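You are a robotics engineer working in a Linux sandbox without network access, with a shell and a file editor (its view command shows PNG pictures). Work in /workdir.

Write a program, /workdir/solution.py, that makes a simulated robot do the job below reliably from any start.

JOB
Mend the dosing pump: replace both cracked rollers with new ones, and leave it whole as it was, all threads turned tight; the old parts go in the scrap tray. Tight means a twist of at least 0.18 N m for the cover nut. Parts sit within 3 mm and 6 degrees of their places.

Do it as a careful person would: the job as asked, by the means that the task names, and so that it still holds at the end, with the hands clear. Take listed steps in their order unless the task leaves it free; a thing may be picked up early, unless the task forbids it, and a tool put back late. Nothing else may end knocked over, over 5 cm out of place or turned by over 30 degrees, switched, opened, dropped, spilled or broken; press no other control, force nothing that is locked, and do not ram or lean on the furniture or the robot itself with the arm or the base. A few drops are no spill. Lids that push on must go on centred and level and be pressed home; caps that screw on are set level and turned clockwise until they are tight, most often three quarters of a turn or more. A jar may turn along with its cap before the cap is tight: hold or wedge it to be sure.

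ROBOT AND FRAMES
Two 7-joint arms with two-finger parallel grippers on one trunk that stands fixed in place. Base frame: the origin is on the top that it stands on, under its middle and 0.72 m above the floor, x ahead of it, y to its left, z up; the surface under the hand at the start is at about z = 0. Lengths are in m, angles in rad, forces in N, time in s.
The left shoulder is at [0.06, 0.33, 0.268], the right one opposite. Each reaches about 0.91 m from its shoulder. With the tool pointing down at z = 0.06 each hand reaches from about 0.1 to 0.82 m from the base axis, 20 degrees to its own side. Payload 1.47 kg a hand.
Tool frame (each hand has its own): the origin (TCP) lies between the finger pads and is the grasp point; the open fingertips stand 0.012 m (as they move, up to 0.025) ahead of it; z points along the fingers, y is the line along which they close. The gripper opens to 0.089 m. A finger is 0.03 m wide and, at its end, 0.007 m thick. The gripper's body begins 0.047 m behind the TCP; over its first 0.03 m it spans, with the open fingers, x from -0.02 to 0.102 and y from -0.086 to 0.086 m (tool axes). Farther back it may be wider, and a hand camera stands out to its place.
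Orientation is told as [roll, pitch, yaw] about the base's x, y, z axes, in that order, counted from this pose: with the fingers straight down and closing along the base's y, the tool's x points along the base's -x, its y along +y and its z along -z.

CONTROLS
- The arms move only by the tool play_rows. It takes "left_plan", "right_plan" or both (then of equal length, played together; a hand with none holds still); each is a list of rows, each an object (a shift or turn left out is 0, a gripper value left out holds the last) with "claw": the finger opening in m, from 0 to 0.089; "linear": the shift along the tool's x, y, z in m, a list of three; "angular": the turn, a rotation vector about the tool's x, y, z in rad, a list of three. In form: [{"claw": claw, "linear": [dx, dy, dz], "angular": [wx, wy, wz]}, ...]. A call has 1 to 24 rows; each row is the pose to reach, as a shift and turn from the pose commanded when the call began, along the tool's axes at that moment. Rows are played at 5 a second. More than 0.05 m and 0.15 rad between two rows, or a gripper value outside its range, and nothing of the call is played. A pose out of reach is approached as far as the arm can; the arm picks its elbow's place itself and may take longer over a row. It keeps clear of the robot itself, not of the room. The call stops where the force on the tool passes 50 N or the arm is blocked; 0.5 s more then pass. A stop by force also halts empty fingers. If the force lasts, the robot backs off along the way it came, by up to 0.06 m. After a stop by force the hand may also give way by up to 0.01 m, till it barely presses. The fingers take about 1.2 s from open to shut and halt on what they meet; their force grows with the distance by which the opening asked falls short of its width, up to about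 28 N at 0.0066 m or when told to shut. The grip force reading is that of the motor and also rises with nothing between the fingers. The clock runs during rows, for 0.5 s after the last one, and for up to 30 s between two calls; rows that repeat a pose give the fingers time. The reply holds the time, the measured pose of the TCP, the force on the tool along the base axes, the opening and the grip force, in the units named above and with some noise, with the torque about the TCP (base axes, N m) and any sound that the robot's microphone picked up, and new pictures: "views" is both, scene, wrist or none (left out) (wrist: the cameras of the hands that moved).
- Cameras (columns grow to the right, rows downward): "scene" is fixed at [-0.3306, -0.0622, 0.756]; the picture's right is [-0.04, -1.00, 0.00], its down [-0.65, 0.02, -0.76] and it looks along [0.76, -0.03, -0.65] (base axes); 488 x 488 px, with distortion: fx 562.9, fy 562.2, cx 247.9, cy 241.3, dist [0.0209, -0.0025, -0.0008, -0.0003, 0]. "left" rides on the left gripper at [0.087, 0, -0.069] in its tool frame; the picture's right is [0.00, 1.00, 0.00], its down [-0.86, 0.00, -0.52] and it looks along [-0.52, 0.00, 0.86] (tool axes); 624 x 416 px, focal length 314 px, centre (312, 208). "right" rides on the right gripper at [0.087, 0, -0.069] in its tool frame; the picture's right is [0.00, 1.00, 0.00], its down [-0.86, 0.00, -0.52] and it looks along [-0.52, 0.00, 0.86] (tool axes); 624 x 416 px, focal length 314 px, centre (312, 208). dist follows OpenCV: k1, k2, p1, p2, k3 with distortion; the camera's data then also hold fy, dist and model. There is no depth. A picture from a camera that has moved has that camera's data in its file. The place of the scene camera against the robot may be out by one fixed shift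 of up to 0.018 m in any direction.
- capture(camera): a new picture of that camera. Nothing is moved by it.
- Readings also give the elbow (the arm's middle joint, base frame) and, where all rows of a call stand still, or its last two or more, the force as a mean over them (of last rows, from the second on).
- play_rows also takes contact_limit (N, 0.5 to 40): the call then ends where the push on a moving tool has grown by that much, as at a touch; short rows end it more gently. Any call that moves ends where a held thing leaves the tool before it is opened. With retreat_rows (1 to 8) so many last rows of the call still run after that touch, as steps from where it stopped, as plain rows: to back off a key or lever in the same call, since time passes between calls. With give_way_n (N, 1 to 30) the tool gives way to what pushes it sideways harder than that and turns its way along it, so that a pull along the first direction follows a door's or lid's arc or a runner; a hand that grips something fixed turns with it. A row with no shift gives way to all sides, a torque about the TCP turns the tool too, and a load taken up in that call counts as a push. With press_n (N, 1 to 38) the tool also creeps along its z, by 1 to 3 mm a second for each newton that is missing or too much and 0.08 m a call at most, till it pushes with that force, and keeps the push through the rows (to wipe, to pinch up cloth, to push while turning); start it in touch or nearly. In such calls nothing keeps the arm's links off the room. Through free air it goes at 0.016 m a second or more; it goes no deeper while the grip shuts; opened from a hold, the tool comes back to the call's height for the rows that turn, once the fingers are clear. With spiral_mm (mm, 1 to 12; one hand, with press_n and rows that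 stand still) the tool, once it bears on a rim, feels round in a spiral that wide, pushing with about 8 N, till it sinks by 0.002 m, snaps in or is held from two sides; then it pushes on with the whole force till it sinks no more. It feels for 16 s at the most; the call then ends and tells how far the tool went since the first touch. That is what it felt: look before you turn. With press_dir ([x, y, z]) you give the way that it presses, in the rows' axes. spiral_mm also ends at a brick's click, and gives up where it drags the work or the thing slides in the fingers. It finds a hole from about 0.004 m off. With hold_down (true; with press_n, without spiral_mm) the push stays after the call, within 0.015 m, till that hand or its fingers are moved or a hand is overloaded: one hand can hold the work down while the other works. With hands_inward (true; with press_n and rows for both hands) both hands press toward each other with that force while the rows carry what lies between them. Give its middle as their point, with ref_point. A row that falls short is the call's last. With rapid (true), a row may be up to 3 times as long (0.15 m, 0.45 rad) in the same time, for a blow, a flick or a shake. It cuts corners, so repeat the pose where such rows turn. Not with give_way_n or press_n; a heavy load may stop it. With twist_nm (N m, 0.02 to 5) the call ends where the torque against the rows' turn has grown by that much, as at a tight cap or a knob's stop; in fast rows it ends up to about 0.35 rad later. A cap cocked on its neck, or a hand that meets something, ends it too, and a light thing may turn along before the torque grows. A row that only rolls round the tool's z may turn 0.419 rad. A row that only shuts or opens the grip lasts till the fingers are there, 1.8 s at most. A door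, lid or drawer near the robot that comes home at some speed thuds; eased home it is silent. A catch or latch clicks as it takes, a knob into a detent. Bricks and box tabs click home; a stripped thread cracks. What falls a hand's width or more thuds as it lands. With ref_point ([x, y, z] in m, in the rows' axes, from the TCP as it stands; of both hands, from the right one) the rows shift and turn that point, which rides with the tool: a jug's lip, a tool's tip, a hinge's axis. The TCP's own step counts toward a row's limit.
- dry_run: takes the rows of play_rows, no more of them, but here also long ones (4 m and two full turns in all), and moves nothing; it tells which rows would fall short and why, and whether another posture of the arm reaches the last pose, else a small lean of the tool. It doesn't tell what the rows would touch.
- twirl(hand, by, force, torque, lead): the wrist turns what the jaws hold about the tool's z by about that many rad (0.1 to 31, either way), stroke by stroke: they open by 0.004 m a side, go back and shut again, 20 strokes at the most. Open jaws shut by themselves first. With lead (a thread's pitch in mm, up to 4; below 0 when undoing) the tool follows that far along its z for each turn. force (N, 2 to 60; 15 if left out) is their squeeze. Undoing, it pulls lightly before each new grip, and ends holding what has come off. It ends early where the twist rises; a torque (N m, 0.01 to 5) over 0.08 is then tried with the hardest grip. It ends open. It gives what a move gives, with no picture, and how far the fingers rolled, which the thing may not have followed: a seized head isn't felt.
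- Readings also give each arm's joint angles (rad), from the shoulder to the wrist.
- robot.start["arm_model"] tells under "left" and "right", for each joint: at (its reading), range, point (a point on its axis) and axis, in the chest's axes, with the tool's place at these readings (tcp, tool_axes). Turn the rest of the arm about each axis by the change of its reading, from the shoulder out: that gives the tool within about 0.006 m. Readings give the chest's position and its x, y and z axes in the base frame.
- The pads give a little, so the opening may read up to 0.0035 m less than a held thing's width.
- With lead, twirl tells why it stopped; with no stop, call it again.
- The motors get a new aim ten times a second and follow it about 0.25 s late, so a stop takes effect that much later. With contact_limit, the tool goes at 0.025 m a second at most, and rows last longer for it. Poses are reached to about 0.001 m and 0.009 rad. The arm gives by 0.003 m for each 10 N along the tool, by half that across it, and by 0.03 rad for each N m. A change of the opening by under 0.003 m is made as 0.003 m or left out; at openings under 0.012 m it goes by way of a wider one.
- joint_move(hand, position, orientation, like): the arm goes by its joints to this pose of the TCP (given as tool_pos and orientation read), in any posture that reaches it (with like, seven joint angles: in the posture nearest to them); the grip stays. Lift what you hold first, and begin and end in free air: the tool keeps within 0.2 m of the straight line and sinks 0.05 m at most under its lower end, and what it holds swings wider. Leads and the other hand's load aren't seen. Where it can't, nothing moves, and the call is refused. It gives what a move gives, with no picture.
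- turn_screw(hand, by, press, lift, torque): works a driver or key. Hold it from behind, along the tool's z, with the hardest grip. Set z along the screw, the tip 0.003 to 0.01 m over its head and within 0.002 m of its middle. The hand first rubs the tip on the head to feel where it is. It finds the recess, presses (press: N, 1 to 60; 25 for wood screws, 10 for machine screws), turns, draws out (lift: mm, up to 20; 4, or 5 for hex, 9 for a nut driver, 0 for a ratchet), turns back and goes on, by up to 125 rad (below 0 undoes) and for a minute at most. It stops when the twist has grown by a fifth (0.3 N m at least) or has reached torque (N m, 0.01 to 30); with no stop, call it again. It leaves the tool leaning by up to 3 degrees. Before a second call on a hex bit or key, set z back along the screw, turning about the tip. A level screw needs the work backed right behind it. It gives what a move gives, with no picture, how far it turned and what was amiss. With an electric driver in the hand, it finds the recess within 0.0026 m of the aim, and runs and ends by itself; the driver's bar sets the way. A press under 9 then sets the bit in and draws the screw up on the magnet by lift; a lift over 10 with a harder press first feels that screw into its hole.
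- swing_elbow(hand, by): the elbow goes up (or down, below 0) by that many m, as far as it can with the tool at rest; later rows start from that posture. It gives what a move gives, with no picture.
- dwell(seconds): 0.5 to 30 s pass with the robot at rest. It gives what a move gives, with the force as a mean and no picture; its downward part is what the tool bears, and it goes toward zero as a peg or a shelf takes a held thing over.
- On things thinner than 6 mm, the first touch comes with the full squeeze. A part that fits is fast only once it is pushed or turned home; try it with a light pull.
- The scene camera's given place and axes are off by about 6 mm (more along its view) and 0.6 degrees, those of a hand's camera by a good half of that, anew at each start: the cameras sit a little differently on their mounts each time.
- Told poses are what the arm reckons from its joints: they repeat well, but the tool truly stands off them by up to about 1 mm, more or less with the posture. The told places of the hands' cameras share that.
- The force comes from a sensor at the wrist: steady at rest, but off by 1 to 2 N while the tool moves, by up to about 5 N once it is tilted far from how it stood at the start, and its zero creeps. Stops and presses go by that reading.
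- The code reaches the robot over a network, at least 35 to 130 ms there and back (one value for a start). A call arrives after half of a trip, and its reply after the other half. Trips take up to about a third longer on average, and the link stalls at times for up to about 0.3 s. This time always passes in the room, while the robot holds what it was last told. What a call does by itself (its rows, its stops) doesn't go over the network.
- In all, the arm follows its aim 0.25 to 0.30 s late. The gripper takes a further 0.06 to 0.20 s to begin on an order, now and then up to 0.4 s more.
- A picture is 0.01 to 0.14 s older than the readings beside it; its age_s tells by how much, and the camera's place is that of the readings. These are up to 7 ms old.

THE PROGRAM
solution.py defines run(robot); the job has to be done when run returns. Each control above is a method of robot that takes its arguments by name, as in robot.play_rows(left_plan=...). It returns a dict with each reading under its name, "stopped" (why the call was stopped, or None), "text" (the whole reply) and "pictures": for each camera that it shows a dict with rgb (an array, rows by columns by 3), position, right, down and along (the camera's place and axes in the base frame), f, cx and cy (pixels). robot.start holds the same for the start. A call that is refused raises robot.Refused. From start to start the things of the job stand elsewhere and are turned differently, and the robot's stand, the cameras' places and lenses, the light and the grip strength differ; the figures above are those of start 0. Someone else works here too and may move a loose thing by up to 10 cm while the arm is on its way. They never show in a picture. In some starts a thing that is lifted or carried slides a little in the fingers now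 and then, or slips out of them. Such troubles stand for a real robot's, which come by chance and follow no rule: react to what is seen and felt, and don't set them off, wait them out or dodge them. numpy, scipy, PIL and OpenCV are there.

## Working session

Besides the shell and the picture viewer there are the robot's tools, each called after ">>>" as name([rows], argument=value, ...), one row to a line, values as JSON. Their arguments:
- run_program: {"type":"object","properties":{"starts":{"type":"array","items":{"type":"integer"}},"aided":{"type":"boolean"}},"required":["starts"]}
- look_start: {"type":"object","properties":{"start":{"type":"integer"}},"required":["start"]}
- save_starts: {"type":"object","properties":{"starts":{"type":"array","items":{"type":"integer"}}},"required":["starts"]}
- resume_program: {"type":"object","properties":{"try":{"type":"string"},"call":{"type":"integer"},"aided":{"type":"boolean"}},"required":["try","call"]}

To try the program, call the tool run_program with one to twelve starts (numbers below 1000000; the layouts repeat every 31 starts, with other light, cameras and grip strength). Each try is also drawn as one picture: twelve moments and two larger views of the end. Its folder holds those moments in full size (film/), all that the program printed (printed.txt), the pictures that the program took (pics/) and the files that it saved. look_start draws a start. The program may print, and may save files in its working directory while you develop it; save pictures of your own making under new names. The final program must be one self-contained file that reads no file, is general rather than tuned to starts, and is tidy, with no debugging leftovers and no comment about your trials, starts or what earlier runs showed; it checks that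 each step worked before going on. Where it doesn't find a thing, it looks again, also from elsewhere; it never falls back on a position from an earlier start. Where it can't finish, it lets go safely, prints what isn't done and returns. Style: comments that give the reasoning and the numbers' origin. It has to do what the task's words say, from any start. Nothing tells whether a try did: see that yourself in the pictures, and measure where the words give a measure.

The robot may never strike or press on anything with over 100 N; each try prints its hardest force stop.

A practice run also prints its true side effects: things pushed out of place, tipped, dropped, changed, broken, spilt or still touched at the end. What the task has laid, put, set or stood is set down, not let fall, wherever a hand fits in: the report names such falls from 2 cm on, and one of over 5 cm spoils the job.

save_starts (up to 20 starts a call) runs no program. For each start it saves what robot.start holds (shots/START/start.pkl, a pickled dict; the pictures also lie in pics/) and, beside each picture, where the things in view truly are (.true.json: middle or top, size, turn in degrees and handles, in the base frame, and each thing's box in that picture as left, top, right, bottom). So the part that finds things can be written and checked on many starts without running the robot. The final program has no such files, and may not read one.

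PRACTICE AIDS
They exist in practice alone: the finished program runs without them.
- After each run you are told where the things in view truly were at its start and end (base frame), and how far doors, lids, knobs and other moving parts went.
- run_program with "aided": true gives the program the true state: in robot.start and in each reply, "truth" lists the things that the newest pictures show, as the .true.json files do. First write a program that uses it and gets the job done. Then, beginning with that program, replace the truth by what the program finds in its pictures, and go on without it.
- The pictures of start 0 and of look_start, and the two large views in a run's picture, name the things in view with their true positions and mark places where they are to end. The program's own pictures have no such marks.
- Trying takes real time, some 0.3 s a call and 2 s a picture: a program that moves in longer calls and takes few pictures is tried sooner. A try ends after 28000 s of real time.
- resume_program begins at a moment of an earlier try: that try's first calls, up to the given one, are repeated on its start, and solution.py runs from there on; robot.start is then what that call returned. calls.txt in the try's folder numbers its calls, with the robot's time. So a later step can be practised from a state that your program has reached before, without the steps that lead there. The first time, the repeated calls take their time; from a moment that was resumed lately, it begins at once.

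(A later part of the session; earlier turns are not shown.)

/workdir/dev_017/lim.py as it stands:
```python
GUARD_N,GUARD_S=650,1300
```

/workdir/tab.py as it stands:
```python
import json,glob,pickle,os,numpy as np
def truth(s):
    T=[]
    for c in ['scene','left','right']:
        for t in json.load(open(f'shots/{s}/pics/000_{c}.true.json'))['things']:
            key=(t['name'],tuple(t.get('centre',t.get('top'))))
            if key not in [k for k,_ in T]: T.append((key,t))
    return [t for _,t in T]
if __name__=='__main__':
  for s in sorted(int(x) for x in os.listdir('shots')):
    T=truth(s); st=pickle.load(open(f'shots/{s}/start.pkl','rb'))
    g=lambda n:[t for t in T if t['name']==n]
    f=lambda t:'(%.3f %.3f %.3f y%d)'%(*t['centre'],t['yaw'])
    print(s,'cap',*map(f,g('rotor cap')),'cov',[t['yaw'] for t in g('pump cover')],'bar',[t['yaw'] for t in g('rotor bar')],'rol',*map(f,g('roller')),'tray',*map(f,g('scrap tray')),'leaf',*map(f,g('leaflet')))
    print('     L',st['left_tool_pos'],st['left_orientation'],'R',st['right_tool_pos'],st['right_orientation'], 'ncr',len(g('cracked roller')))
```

```bash
cd /workdir; sed -n 421,900p dev/flow.py; cat dev/lim.py dev/debug.py build.sh
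```

```text
    def take_out(self, part):
        """Takes a part that is not screwed on straight up out of the pump."""
        pose = self.approach(self.seat_poses(part), HOVER, part.kind.width + 0.013)
        self.lower_round(part, pose)
        self.close_on(part)
        if self.back_off(part.rise, step=0.005, contact_limit=25):  # the cap pops at under 10 N
            self.go([pose], step=0.005, contact_limit=5)
            self.let_go("pump")
            raise Failure("the %s does not come off" % part.name)

    def hover_over(self, part):
        """Goes to HOVER short of the best grip on a part that stands on the bench, and returns that grip's pose.

        A round part in a corner is gripped with a lean and little play; any other as it was in the pump.
        """
        kind = part.kind
        if kind.round:
            leans = [(0.0, 0.0)] + [(pitch, shift) for pitch in (-0.35, -0.55, 0.5, 0.8, 1.0) for shift in (0.0, -0.007, 0.007)]
            grips = [(yaw, pitch, shift, 0.3 * abs(shift)) for yaw in np.radians(range(0, 360, 10)) for pitch, shift in leans]
        else:
            grips = [(part.yaw - part.turn + turn, 0.0, 0.0, cost) for turn, cost in ((0, 0.0), (np.pi, 0.02))]
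        grips = [(grip_pose(kind, part.top, *grip), cost) for *grip, cost in grips]
        poses, costs = zip(*[grip for grip in grips if grip[0]])
        try:
            return self.approach(self.ranked(poses, kind.width + 0.018, part, costs), HOVER, kind.width + 0.018)
        except NoWay:
            return self.approach(self.ranked(poses, kind.width + 0.009, part, costs), HOVER, kind.width + 0.009)

    def pick_up(self, part):
        """Takes a part from the bench. It may be moved at any time, so it is looked at from above and between the fingers."""
        for _ in range(6):
            if part.where == "lost":
                self.search(part)
            place, yaw, pitch = self.hover_over(part)
            top, heading = part.top, part.yaw
            if not self.recognise(part, self.look()):
                part.where = "lost"
                part.missed.append(top)
            elif np.linalg.norm(part.top - top) < 0.008 and abs(part.yaw - heading) < 0.2:
                pose = place + part.top - top, yaw + part.yaw - heading, pitch
                self.go([backed(pose, 0.03)], step=0.01)
                self.lower_round(part, pose)
                if self.shows(part, part.top, part.yaw):
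                    self.close_on(part)
                    self.back_off(0.02, step=0.007)
                    return
                self.back_off(HOVER, step=0.015)
        raise Failure("the %s is never where it was last seen" % part.name)

    def fetch(self, part):
        """Has the other hand bring a part that the working hand cannot get at."""
        self.change_hands()
        try:
            self.search(part)
            self.pick_up(part)
            self.lay_aside(part)
        finally:
            self.empty_hand()
            self.change_hands()

    def get_hold(self, part):
        """Takes the part from wherever it is."""
        if part.where == "lost":
            self.search(part)
        if part.where == "pump":
            (self.unscrew if part.kind is NUT else self.take_out)(part)
        elif part.where == "bench":
            try:
                self.pick_up(part)
            except NoWay:
                self.fetch(part)
                self.pick_up(part)

    def set_down(self, pose, where):
        """Lowers the held part from over the pose until it stands, and lets go."""
        part = self.held
        # The pose is for the bench itself; on the mat the part stands 3 mm sooner, having slid perhaps 10 mm sooner.
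        short = self.lower((pose[0] - [0, 0, 0.005], *pose[1:]), 3, 0.010) - 0.005
        if not -0.004 < short < 0.016:
            self.blocked.append(Solid(at(pose[0], 0), 0, (0.01, 0.01)))
            self.back_off(0.03)
            raise Failure("the %s does not come to stand where it should" % part.name)
        self.let_go(where)

    def lay_aside(self, part):
        pitch, poses, costs = round(self.arm.pitch * 20) / 20, [], []
        for order, (spot, heading) in enumerate(self.free_spots(part)):
            for yaw in np.radians(range(0, 360, 20)) if part.kind.round else heading - part.turn + np.array([0, np.pi]):
                poses.append((at(spot, part.kind.tall) - tool_axes(yaw, pitch) @ part.offset, yaw, pitch))
                costs.append(0.002 * order + 0.001 * abs(self.arm.wrist_for(spot, yaw) - self.arm.wrist))
        if not poses:
            raise Failure("there is no room on the bench for the " + part.name)
        self.set_down(self.approach(self.ranked(poses, part.kind.width + 0.016, part, costs), 0.025), "bench")

    def empty_hand(self):
        """Lays down what the hand still holds: on a free spot or, failing that, on whatever is right under it."""
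        try:
            if self.held:
                self.lay_aside(self.held)
        except (Failure, self.robot.Refused):
            if self.held:
                self.lower((at(self.arm.pos, 0.02), None, self.arm.pitch), 3)
                self.let_go("lost")

    def scrap(self, part):
        """Stands an old roller in the tray, whose floor is 4 mm thick."""
        tray = self.tray
        for _ in range(4):
            tops = [at(tray.top + turned(tray.yaw) @ [x, y, 0], tray.top[2] - TRAY.tall + 0.004 + part.kind.tall)
                    for x in np.linspace(-0.045, 0.045, 5) for y in np.linspace(-0.03, 0.03, 3)]
            poses = [(top - tool_axes(yaw, pitch) @ part.offset, yaw, pitch)
                     for top in tops for yaw in np.radians(range(0, 360, 30)) for pitch in (0.0, -0.35)]
            costs = [0.01 * np.linalg.norm((place - tray.top)[:2])
                     + 0.001 * abs(self.arm.wrist_for(place, yaw) - self.arm.wrist) for place, yaw, _ in poses]
            pose = self.approach(self.ranked(poses, part.kind.width + 0.013, part, costs), 0.11)
            seen = settle(self.look(), TRAY, tray.top, tray.yaw, (8, 4, 3))
            if seen.share > 0.45 and np.linalg.norm(seen.top - tray.top) < 0.006:
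                self.go([backed(pose, 0.035)])
                return self.set_down(pose, "tray")
            self.find_tray()
        raise Failure("the scrap tray is never where it was last seen")

    # -------- putting in

    def check_grip(self, part):
        """A part that has slid in the fingers would miss its pin; in a true grip it is seen within 1.5 mm."""
        top = self.arm.pos + self.arm.axes @ part.offset
        seen = settle(self.look(), part.kind, top, self.arm.yaw + part.turn, (12, 6, 3))
        if seen.share > 0.6 and np.linalg.norm(seen.top - top) > 0.0035:
            raise Failure("the %s has slid in the fingers" % part.name)

    def put_in(self, part):
        """Lowers the held part onto its pins, shaft or studs, down to its seat; a nut to where its thread begins."""
        lift = THREAD * (part.kind is NUT)
        pose = self.approach(self.seat_poses(part, lift), part.rise)
        self.check_grip(part)
        self.arm.heard = ""
        short = self.lower(backed(pose, -0.002), 4, 0.005) - 0.002
        for _ in range(2):
            if short > 0.0025:  # it stands on a tip; the chamfers lead in from 1.5 mm, a spiral from 4 mm
                self.arm.press(6, 5, spiral_mm=4)
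                self.check_load()
                short = self.arm.pos[2] - pose[0][2]
        # On a tip a part stands 6 mm high or more; in its seat it may seem 3 mm high if the mat was misjudged.
        if short > 0.0045 or (part.kind is CAP and not self.snap()):
            self.go([backed(pose, part.rise)], step=0.005)
            raise Failure("the %s does not go home" % part.name)
        self.let_go("pump")
        self.check_seat(part, lift)

    def snap(self):
        """Presses ever harder until the snap is heard."""
        for force in (12, 18, 24):
            self.arm.press(force, 8)
            self.check_load()
            if "snap" in self.arm.heard:
                return True
        return False

    def check_seat(self, part, lift=0.0):
        """Makes sure, if need be from a second height, that the part has stayed where it was let go."""
        part.top, part.yaw = part.seat + [0, 0, lift], part.seat_yaw
        for _ in range(2):
            if self.shows(part, part.top, part.yaw):
                return
            self.back_off(0.03)
        part.where = "lost"
        raise Failure("the %s is not seen in its seat" % part.name)

    # -------- the nuts

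    def reach_for(self, nut):
        """Takes the open fingers to a nut on its stud. Returns the wrist's angles at the clockwise and the other end."""
        self.lower_round(nut, self.approach(self.seat_poses(nut, nut.top[2] - nut.seat[2]), HOVER, NUT.width + 0.012))
        ends = [self.arm.wrist - self.arm.free_roll(way) for way in (1, -1)]
        if ends[1] - ends[0] < 1.0:
            raise Failure("the hand has no room to turn at the nut")
        return ends

    def regrip(self, nut, wrist):
        """Opens by 4 mm a side, rolls back to that wrist angle and shuts again."""
        if self.held:
            self.held, nut.where = None, "pump"
            self.arm.grip(NUT.width + 0.008)
        self.arm.roll(self.arm.wrist - wrist)
        self.close_on(nut)

    def screw(self, nut, angle, **options):
        nut.top[2] -= self.arm.roll(angle, LEAD, **options) * LEAD / (2 * np.pi)

    def unscrew(self, nut):
        clockwise, anticlockwise = self.reach_for(nut)
        for _ in range(80):
            self.regrip(nut, clockwise)
            self.screw(nut, self.arm.wrist - anticlockwise)
            risen = nut.top[2] - nut.seat[2]
            if risen > THREAD + 0.0002:
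                here = (self.arm.aim, None, 0.0)
                if not self.back_off(0.004, step=0.001, contact_limit=5):
                    self.back_off(nut.rise, step=0.005)
                    return
                self.go([here])
            if risen > 2 * THREAD:
                break
        self.let_go("pump")
        nut.top = nut.seat + [0, 0, THREAD / 2]
        raise Failure("the nut does not come off")

    def wind_up(self, nut, end, zero, twists):
        """Turns on in steps, noting the twist after each, until the nut is tight, the stroke ends or nothing bears.

        Tight is the 0.18 N m asked for and three times a reading's noise, thrice over. The pads let the nut
        slip at 0.3 to 0.45 N m, so with a weak grip ten steps of slipping over 0.23 N m have to do.
        """
        idle = 0
        for _ in range(int((self.arm.wrist - end) / 0.15)):
            self.screw(nut, 0.15)
            twists.append(self.arm.read("ft_torque")[2] - zero)
            over = lambda least: sum(twist > least for twist in twists)
            if over(0.28) >= 3 or (over(0.23) >= 3 and over(0.15) >= 10):
                return True
            idle = 0 if twists[-1] > 0.1 else idle + 1
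            if idle > 7:
                break
        return False

    def tighten(self, nut):
        clockwise, anticlockwise = self.reach_for(nut)
        zero, twists = np.mean([self.robot.dwell(seconds=0.5)[self.arm.side + "_ft_torque"][2] for _ in range(3)]), []
        for _ in range(80):
            self.regrip(nut, anticlockwise)
            bears = max(twists[-3:], default=0) > 0.1
            if not bears:
                self.screw(nut, self.arm.wrist - clockwise, twist_nm=0.1)
            if (bears or self.arm.reply["stopped"]) and self.wind_up(nut, clockwise, zero, twists):
                self.let_go("pump")
                return self.check_seat(nut)
            if nut.top[2] < nut.seat[2] - 0.002:
                break
        self.let_go("pump")
        nut.top = nut.seat + [0, 0, THREAD / 2]
        raise Failure("the nut turns without getting tight")

    # -------- whole steps

    def remove(self, part):
        self.get_hold(part)
        if part.kind is OLD_ROLLER:
            self.scrap(part)
        else:
            self.lay_aside(part)

    def fit(self, part):
        for _ in range(3):
            if part is self.held:  # the grip has slid or leans, and does not fit into the pump
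                self.lay_aside(part)
            self.get_hold(part)
            if abs(self.arm.pitch) < 0.1:
                self.put_in(part)
                return self.tighten(part) if part.kind is NUT else None
        raise Failure("the %s cannot be gripped from above" % part.name)

    def attempt(self, step, *arguments):
        """Does a step, and again from the state that it was left in if it fails."""
        for left in range(4, -1, -1):
            try:
                return step(*arguments)
            except (Failure, self.robot.Refused) as why:
                if not left:
                    raise
                print("Trying again:", why)

    def prepare(self):
        """The left hand, which starts over the work, does the job unless a nut lies beyond its reach."""
        side = self.arm.pos[1]
        self.attempt(self.find_pump, [(0.25, side), (0.25, side - 0.15), (0.4, side - 0.1), (0.3, side + 0.2), (0.5, side + 0.1)])
        if max(np.linalg.norm(top[:2] - self.arm.shoulder) for _, top, _ in self.pump.marks()) > 0.69:
            self.change_hands()
            self.main_arm = self.arm
            self.attempt(self.find_pump, [self.pump.point(u, v, 0) for u, v in ((-0.03, -0.02), (0.05, 0), (-0.1, 0.05))])
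        else:
            self.park(self.other)
        self.attempt(self.measure_pump)
        self.list_parts()
        self.survey()
        return ([(self.remove, part) for part in self.nuts + [self.cover, self.cap, self.bar] + self.old_rollers]
                + [(self.fit, part) for part in self.new_rollers + [self.bar, self.cap, self.cover] + self.nuts])

    def leave(self):
        """Puts down what is held and takes the hand up, clear of the work."""
        self.empty_hand()
        arm = self.arm
        self.go([(arm.within_reach(at(arm.pos, max(arm.pos[2], 0.28)), arm.yaw, arm.pitch), None, arm.pitch)])


def run(robot):
    mechanic, steps = Mechanic(robot), None
    try:
        steps = mechanic.prepare()
        while steps:
            mechanic.attempt(*steps[0])
            del steps[0]
        print("The pump is mended.")
    except (Failure, robot.Refused) as why:
        print("Stopped:", why)
        print("Not done:", ", ".join("%s %s" % (step.__name__, part.name) for step, part in steps) if steps else "the whole job")
    try:
        mechanic.leave()
    except (Failure, robot.Refused) as why:
        print("The hand could not be taken clear:", why)
GUARD_N,GUARD_S=1000,1900

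# ---- practice only: logging and hard limits on a try ----
import time as _time, traceback as _tb, json as _json
GUARD_N,GUARD_S=globals().get('GUARD_N',900),globals().get('GUARD_S',1800)
class _Abort(BaseException): pass
_S={'t':0,'n':0,'truth':{},'dry':0,'pic':0,'m':None}
def _log(*a): print('[%d %.0fs]'%(_S['n'],_S['t']),*a)
def _r(x,k=1000,d=1): return np.round(np.asarray(x,float)*k,d).tolist()
class _Guard:
    def __init__(s,robot,calls,secs):
        s._r=robot; s._calls=calls; s._end=_time.time()+secs; s.start=robot.start; s.Refused=robot.Refused
    def __getattr__(s,k):
        f=getattr(s._r,k)
        def g(*a,**kw):
            _S['n']+=1
            if _S['n']>s._calls or _time.time()>s._end: raise _Abort()
            try: r=f(*a,**kw)
            except s.Refused as e: _log('REFUSED',k,e); raise
            _S['t']=r.get('t',_S['t'])
            if 'truth' in r and k=='capture': _S['truth']=r['truth']
            if k=='dry_run':
                _S['dry']+=1
                if 'short' in r['text']: _log('  dry',len(list(kw.values())[0]),r['text'][26:190])
            elif k=='capture':
                m=_S['m']; _log('  pic',_json.dumps({'p':_r(m.arm.pos,1,4),'o':_r(m.arm.read('orientation'),1,3),'w':m.arm.width}))
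            else:
                if k in('swing_elbow','joint_move'): _log('  ',k,r[kw['hand']+'_joint angles'])
                sd=_S['m'].arm.side; t=r['text']; heard=[l for l in t.split('\n') if 'heard' in l or 'reach' in l]
                if r['stopped'] or heard: _log('  ',k,{a:b for a,b in kw.items() if 'plan' not in a},str(r['stopped'])[:75 if 'as much as' in str(r['stopped']) else 200],heard,'p',_r(r[sd+'_tool_pos']),'F',r[sd+'_contact_force'],'w',r[sd+'_grip_width'])
            return r
        return g
_NAME={'nut':'cover nut','cover':'pump cover','rotor cap':'rotor cap','rotor bar':'rotor bar','cracked roller':'cracked roller','new roller':'roller','scrap tray':'scrap tray'}
def _true(part,top=None):
    top=part.top if top is None else top
    T=[t for t in _S['truth'] if t['name']==_NAME[part.name]]
    if not T: return 'no truth'
    t=min(T,key=lambda t:np.linalg.norm(np.array(t['centre'][:2])-top[:2]))
    return 'err %s tilt %s dyaw %.0f'%(_r(top-at(t['centre'],t['foot_top_z'][1])),t['tilt'],np.degrees(wrap(2*(part.yaw-np.radians(t['yaw'])+(np.pi/2 if part.kind in(COVER,TRAY) else 0)))/2))
def _wrap(cls,name,post=None,pre=True):
    f=getattr(cls,name,None)
    if f is None: return
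    def g(self,*a,**kw):
        if pre: _log(name,*[x.name for x in a if isinstance(x,Part)])
        try: r=f(self,*a,**kw)
        except Failure as e:
            if pre: _log(' FAIL',name,e)
            raise
        if post:
            try: o=post(self,r,*a)
            except Exception as e: o='logerr %r'%e
            if not isinstance(o,str) or o: _log(' ',name,'->',str(o).replace('np.float64',''))
        return r
    setattr(cls,name,g)
def _pumperr(m,r,*a):
    T=[t for t in _S['truth'] if t['name']=='pump cover']
    return _r(m.pump.place),round(m.pump.yaw,3),'err',[(_r(m.pump.place-t['centre'][:2]),round(wrap(m.pump.yaw-np.radians(t['yaw'])),3)) for t in T],'mount',_r(m.arm.mount,1,4),'gains',_r(m.arm.gains,1,3),m.arm.side
_wrap(Mechanic,'find_pump',_pumperr); _wrap(Mechanic,'measure_pump',_pumperr)
_wrap(Mechanic,'park',lambda m,r,a:(a.side,_r(a.pos),a.read('joint angles').tolist()))
_wrap(Mechanic,'survey',lambda m,r:[(_r(p.top,1000,0),_true(p)) for p in [m.tray]+m.new_rollers])
_wrap(Mechanic,'recognise',lambda m,r,p,v:(r,_r(p.top),_true(p)),False)
_wrap(Mechanic,'approach',lambda m,r,*a:(_r(r[0],1000,0),round(np.degrees(wrap(r[1]))),round(r[2],2),'q',m.arm.read('joint angles').round(1).tolist()),False)
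_settle=settle
def settle(view,kind,top,yaw,reaches=(7,4,3)):
    import sys
    r=_settle(view,kind,top,yaw,reaches); fn=sys._getframe(1).f_code.co_name
    if fn!='sightings':
        p=sys._getframe(1).f_locals.get('part'); p=_S['m'].tray if kind is TRAY else p
        _log('  seen',fn,_r(r.top-top),round(r.share,2),_true(p,top) if p else '')
    return r
_wrap(Mechanic,'close_on',lambda m,r,p:(_r(p.offset),_true(p),m.arm.width) if p.kind is not NUT or p.top[2]<.05 else '',False)
_wrap(Mechanic,'free_spots',lambda m,r,p:[(_r(a[:2],1000,0),round(np.degrees(b))) for a,b in r[:3]],False)
#,lambda m,r:m.read('joint angles').round(1).tolist() if 'elbow' in m.reply['text'][:60] else '',False)
_wrap(Mechanic,'lower',lambda m,r,*a:(_r(r),'F',m.arm.read('contact_force').tolist()),False)
_wrap(Mechanic,'reach_for',lambda m,r,*a:_r(r,1,2),False)
_wrap(Mechanic,'wind_up',lambda m,r,*a:(r,round(a[2],2),_r(a[3],1,2),_r(m.arm.pos),_r(a[0].top[2])),False)
_wrap(Arm,'roll',lambda m,r,*a:(round(r,2),'z',_r(m.pos[2]),'F',m.read('contact_force').tolist(),'T',m.read('ft_torque')[2],'w',m.width) if m.width<0.03 and abs(r)>.16 else '',False)
for _n in ('search','take_out','pick_up','lay_aside','scrap','put_in','fetch','unscrew','tighten','leave','right_up','inspect'): _wrap(Mechanic,_n)
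_init=Mechanic.__init__
def _i(self,robot): _init(self,robot); _S['m']=self
Mechanic.__init__=_i
_run=run
def run(robot):
    import signal,sys,io
    def _al(*a): raise _Abort()
    try:
        signal.signal(signal.SIGALRM,_al); signal.alarm(GUARD_S+120)
    except Exception as e: print('no alarm',e)
    t=_time.time(); out=sys.stdout; buf=open('log.txt','w',buffering=1); sys.stdout=buf
    try: _run(_Guard(robot,GUARD_N,GUARD_S))
    except _Abort: print('GUARD ABORT')
    except Exception: print('CRASH',_tb.format_exc())
    sys.stdout=out; buf.close()
    L=open('log.txt').read().split('\n')
    key=[l[:170] for l in L if not l.startswith('[') and l]
    print('\n'.join(key[-10:])); print('calls %d dry %d robot %.0f s wall %.0f s'%(_S['n'],_S['dry'],_S['t'],_time.time()-t))
#!/bin/bash
# build.sh [clean] [extra.py]
cd /workdir
if [ "$1" = clean ]; then cat dev/{head,motion,vision,parts,bench,flow}.py > solution.py
else cat dev/{head,motion,vision,parts,bench,flow}.py $1 dev/debug.py > solution.py; fi
python3 -c "exec(open('solution.py').read())" && wc -l solution.py
```

```bash
cd /workdir; cat t3.py; echo ----; cat t4.py | head -60; echo ----; cat lay.py; python3 lay.py 2>&1 | head -50; ls shots runs | head -100
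```

```text
exec(''.join(open(f'dev/{n}.py').read() for n in ['head','motion','vision','parts','bench','flow']))
import pickle
class R: pass
r=R(); r.start=pickle.load(open('shots/21/start.pkl','rb'))
m=Mechanic(r); m.pump=Pump([0.1614,-0.1505],-1.576)
top=np.array([0.076,-0.254,0.027])
for pitch in (-0.7,-0.55,-0.4,-0.25,0,0.45,0.7,0.95,1.15):
    res=[]
    for deg in range(0,360,10):
        yaw=np.radians(deg)
        for shift in (0,-0.006,0.006,-0.012,0.012):
            pose=grip_pose(NEW_ROLLER,top,yaw,pitch,shift)
            known,_,trunk=m.room([(pose[0],tool_axes(yaw,pitch))],0.028)
            low=(pose[0]+hand_points(0.028)@tool_axes(yaw,pitch).T)[:,2].min()
            res.append((round(1000*min(known[0],trunk[0],low-.003)),deg,shift,round(known[0]*1000),round(trunk[0]*1000),round(low*1000)))
    print(pitch,sorted(res)[::-1][:5])
----
from t_lib import *
for run in ['017_start%d'%s for s in (2,63,67,71,72,85)]:
    pump,V=run_views(run); L=open('runs/%s/log.txt'%run).read().split('\n')
    ims=[]
    for n,v in V.items():
        if v.tag=='pick_up rotor bar':
            l=[x for x in L if x.startswith('[%d '%n) and 'recognise' in x]
            S=sightings(v,BAR)
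            if l:
                m=re.search(r"(\[[-\d., ]+\]), 'err (\[[-\d., ]+\])",l[0]); tr=np.array(eval(m.group(1)))-eval(m.group(2))
            print(run,n,[(np.round(s.top*1000-tr,1).tolist(),round(s.share,2)) for s in S])
        if v.tag=='put_in rotor bar':
            if v.w<0.025: top=v.pos-[0,0,BAR.hold]
            else: top=pump.point(0,.01,.087)
            s=settle(v,BAR,top,pump.yaw,(12,6,3) if v.w<0.025 else (7,4,3)); print('   in',n,v.w,np.round((s.top-top)*1000,1),round(s.share,2))
----
from tab import truth
import numpy as np,os,pickle
def unit(a): return np.array([np.cos(a),np.sin(a)])
LAY={}
for s in sorted(int(x) for x in os.listdir('shots')):
    d=LAY.setdefault(s%31,{})
    for t in truth(s):
        if 'centre' in t:
            l=d.setdefault(t['name'],[])
            if not any(np.allclose(t['centre'],o['centre'],atol=0.003) for o in l): l.append(t)
def sdbox(p,t):
    q=np.array(p[:2])-t['centre'][:2]; a=np.radians(t['yaw']); q=np.abs([q@unit(a),q@unit(a+np.pi/2)])-np.array(t['size'][:2])/2
    return np.linalg.norm(np.maximum(q,0))+min(q.max(),0)
if __name__=='__main__':
  for s,d in sorted(LAY.items()):
    c=d['pump cover'][0]; a=np.radians(c['yaw']); o=np.array(c['centre'][:2])
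    uv=lambda p:np.round([(np.array(p[:2])-o)@unit(a)*1000,(np.array(p[:2])-o)@unit(a+np.pi/2)*1000]).astype(int).tolist()
    lf=min(d['leaflet'],key=lambda t:np.linalg.norm(np.array(t['centre'][:2])-o))
    print(s,o,c['yaw'],'rol',[(uv(r['centre']),int(1000*sdbox(r['centre'],lf))) for r in d.get('roller',[])],'tray',[uv(t['centre']) for t in d.get('scrap tray',[])],'leaf',uv(lf['centre']),lf['yaw']-c['yaw'],'pumpgap',int(1000*sdbox(o,lf)),[k for k in d if k not in('pump tube','roller','rotor bar','pump cover','rotor cap','cover nut','cracked roller','leaflet','scrap tray')][:3])
0 [ 0.362 -0.204] -45.0 rol [([-124, -130], 361), ([-149, -53], 289)] tray [[-226, 61]] leaf [-156, 337] -8.0 pumpgap 215 ['wash arm', 'rinse arm', 'scrap screen']
1 [ 0.162 -0.1  ] -90.0 rol [([45, -159], 388), ([-8, 123], 109)] tray [] leaf [-156, 340] -4.0 pumpgap 231 ['scrap screen', 'rinse arm']
2 [ 0.262 -0.15 ] -90.0 rol [([-141, -83], 276), ([-256, -22], 209)] tray [[-390, -7]] leaf [-139, 291] 3.0 pumpgap 201 ['scrap screen']
3 [ 0.362 -0.204] -45.0 rol [([-158, 57], 126), ([-101, -57], 241)] tray [[-262, 21]] leaf [-140, 280] 2.0 pumpgap 188 ['scrap screen', 'rinse arm', 'wash arm']
4 [ 0.262 -0.15 ] -90.0 rol [([-115, -182], 404), ([136, 6], 192)] tray [[-390, -7]] leaf [-105, 326] -11.0 pumpgap 203 ['scrap screen', 'rinse arm']
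5 [ 0.362 -0.274] -45.0 rol [([-150, 44], 126), ([-127, -30], 199)] tray [[-252, -95]] leaf [-122, 266] -2.0 pumpgap 164 ['scrap screen', 'wash arm', 'rinse arm']
6 [ 0.362 -0.204] -45.0 rol [([-98, -201], 425), ([-141, -110], 328)] tray [[-218, 69]] leaf [-129, 322] 9.0 pumpgap 242 ['scrap screen', 'rinse arm', 'wash arm']
7 [ 0.262 -0.15 ] -90.0 rol [([-84, -142], 358), ([102, -122], 364)] tray [[-343, -80]] leaf [-101, 315] 8.0 pumpgap 229 ['scrap screen', 'rinse arm']
8 [ 0.262 -0.15 ] -90.0 rol [([104, -109], 365), ([-173, -25], 271)] tray [[-390, -7]] leaf [-119, 345] 2.0 pumpgap 252 ['scrap screen']
9 [ 0.362 -0.274] -45.0 rol [([-178, 76], 114), ([-120, 117], 68)] tray [] leaf [-66, 277] -6.0 pumpgap 172 ['scrap screen']
10 [0.15  0.038] 180.0 rol [([-170, -34], 214), ([-163, 23], 158)] tray [[-390, -7]] leaf [-217, 306] -17.0 pumpgap 158 []
11 [ 0.262 -0.25 ] -90.0 rol [([-142, 71], 118), ([-53, 115], 78)] tray [[-186, -101]] leaf [-219, 282] 3.0 pumpgap 196 ['scrap screen']
12 [ 0.212 -0.2  ] -90.0 rol [([-29, 146], 81), ([-58, -111], 338)] tray [[-255, -66]] leaf [-190, 324] 0.0 pumpgap 227 ['scrap screen']
13 [ 0.262 -0.15 ] -90.0 rol [([66, 104], 146), ([-272, -36], 248)] tray [] leaf [-191, 319] 6.0 pumpgap 240 ['scrap screen', 'rinse arm', 'wash arm']
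14 [ 0.212 -0.2  ] -90.0 rol [([109, -43], 295), ([-187, -59], 264)] tray [[-337, -36]] leaf [-135, 315] 9.0 pumpgap 235 ['scrap screen', 'rinse arm']
15 [ 0.212 -0.2  ] -90.0 rol [([-175, -44], 290), ([-31, -168], 401)] tray [] leaf [-94, 337] -5.0 pumpgap 231 ['scrap screen', 'rinse arm']
16 [ 0.362 -0.274] -45.0 rol [([-82, -109], 276), ([-129, 31], 135)] tray [] leaf [-179, 262] 1.0 pumpgap 168 ['scrap screen']
17 [ 0.262 -0.15 ] -90.0 rol [([122, 90], 174), ([-25, 108], 133)] tray [[-390, -7]] leaf [-112, 327] 9.0 pumpgap 243 ['scrap screen']
18 [ 0.262 -0.15 ] -90.0 rol [([119, 50], 197), ([111, -95], 333)] tray [] leaf [-183, 297] 8.0 pumpgap 223 ['scrap screen', 'rinse arm']
19 [ 0.262 -0.15 ] -90.0 rol [([77, -142], 390), ([-36, 115], 112)] tray [[-390, -7]] leaf [-102, 313] 16.0 pumpgap 232 ['scrap screen', 'wash arm']
20 [ 0.212 -0.15 ] -90.0 rol [([-60, 100], 114), ([-122, -81], 303)] tray [] leaf [-90, 320] -10.0 pumpgap 203 ['scrap screen', 'rinse arm', 'wash arm']
21 [ 0.162 -0.15 ] -90.0 rol [([-220, 28], 219)] tray [[-334, -20]] leaf [-130, 333] -10.0 pumpgap 208 []
22 [ 0.262 -0.25 ] -90.0 rol [([-190, -10], 216), ([-156, 84], 117)] tray [[-320, -118]] leaf [-125, 296] -10.0 pumpgap 173 ['scrap screen']
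23 [ 0.362 -0.274] -45.0 rol [([-8, -136], 337), ([-147, -54], 254)] tray [[-168, 76]] leaf [-90, 298] 0.0 pumpgap 201 ['scrap screen', 'wash arm', 'rinse arm']
24 [ 0.262 -0.15 ] -90.0 rol [([-164, -116], 346), ([33, -170], 398)] tray [] leaf [-198, 328] -1.0 pumpgap 227 ['scrap screen']
25 [ 0.262 -0.15 ] -90.0 rol [([-227, -70], 270), ([-262, -151], 342)] tray [[-390, -7]] leaf [-157, 317] 11.0 pumpgap 244 ['scrap screen']
26 [ 0.262 -0.15 ] -90.0 rol [([-253, -106], 360), ([-147, -36], 271)] tray [[-390, -7]] leaf [-99, 330] -11.0 pumpgap 208 ['scrap screen']
27 [ 0.262 -0.15 ] -90.0 rol [([-220, -80], 271), ([-275, -147], 338)] tray [[-390, -7]] leaf [-205, 288] 0.0 pumpgap 191 ['scrap screen']
28 [ 0.262 -0.15 ] -90.0 rol [([-127, -58], 303), ([-154, -16], 258)] tray [[-390, -7]] leaf [-160, 341] 7.0 pumpgap 261 ['scrap screen', 'rinse arm']
29 [ 0.162 -0.15 ] -90.0 rol [([-94, -105], 324), ([-259, -151], 390)] tray [] leaf [-167, 328] -7.0 pumpgap 208 ['scrap screen', 'rinse arm']
30 [ 0.212 -0.2  ] -90.0 rol [([-77, 118], 131), ([-224, -7], 259)] tray [] leaf [-121, 347] -1.0 pumpgap 248 ['scrap screen']
runs:
003_start2
004_start2
005_start2
006_start2
007_start2
008_start2
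009_start2
010_start2
011_start2
012_start2
013_start1
013_start10
013_start21
013_start29
014_start21
015_start21
016_start0
016_start2
017_start2
017_start62
017_start63
017_start67
017_start71
017_start72
017_start73
017_start76
017_start83
017_start85
017_start91
018_start2
019_start83
020_start83
022_start109
022_start114
022_start122

shots:
0
1
10
11
12
13
14
15
17
18
19
2
20
21
22
23
24
25
26
27
28
29
3
30
31
32
33
35
36
38
4
47
5
6
7
8
9
```

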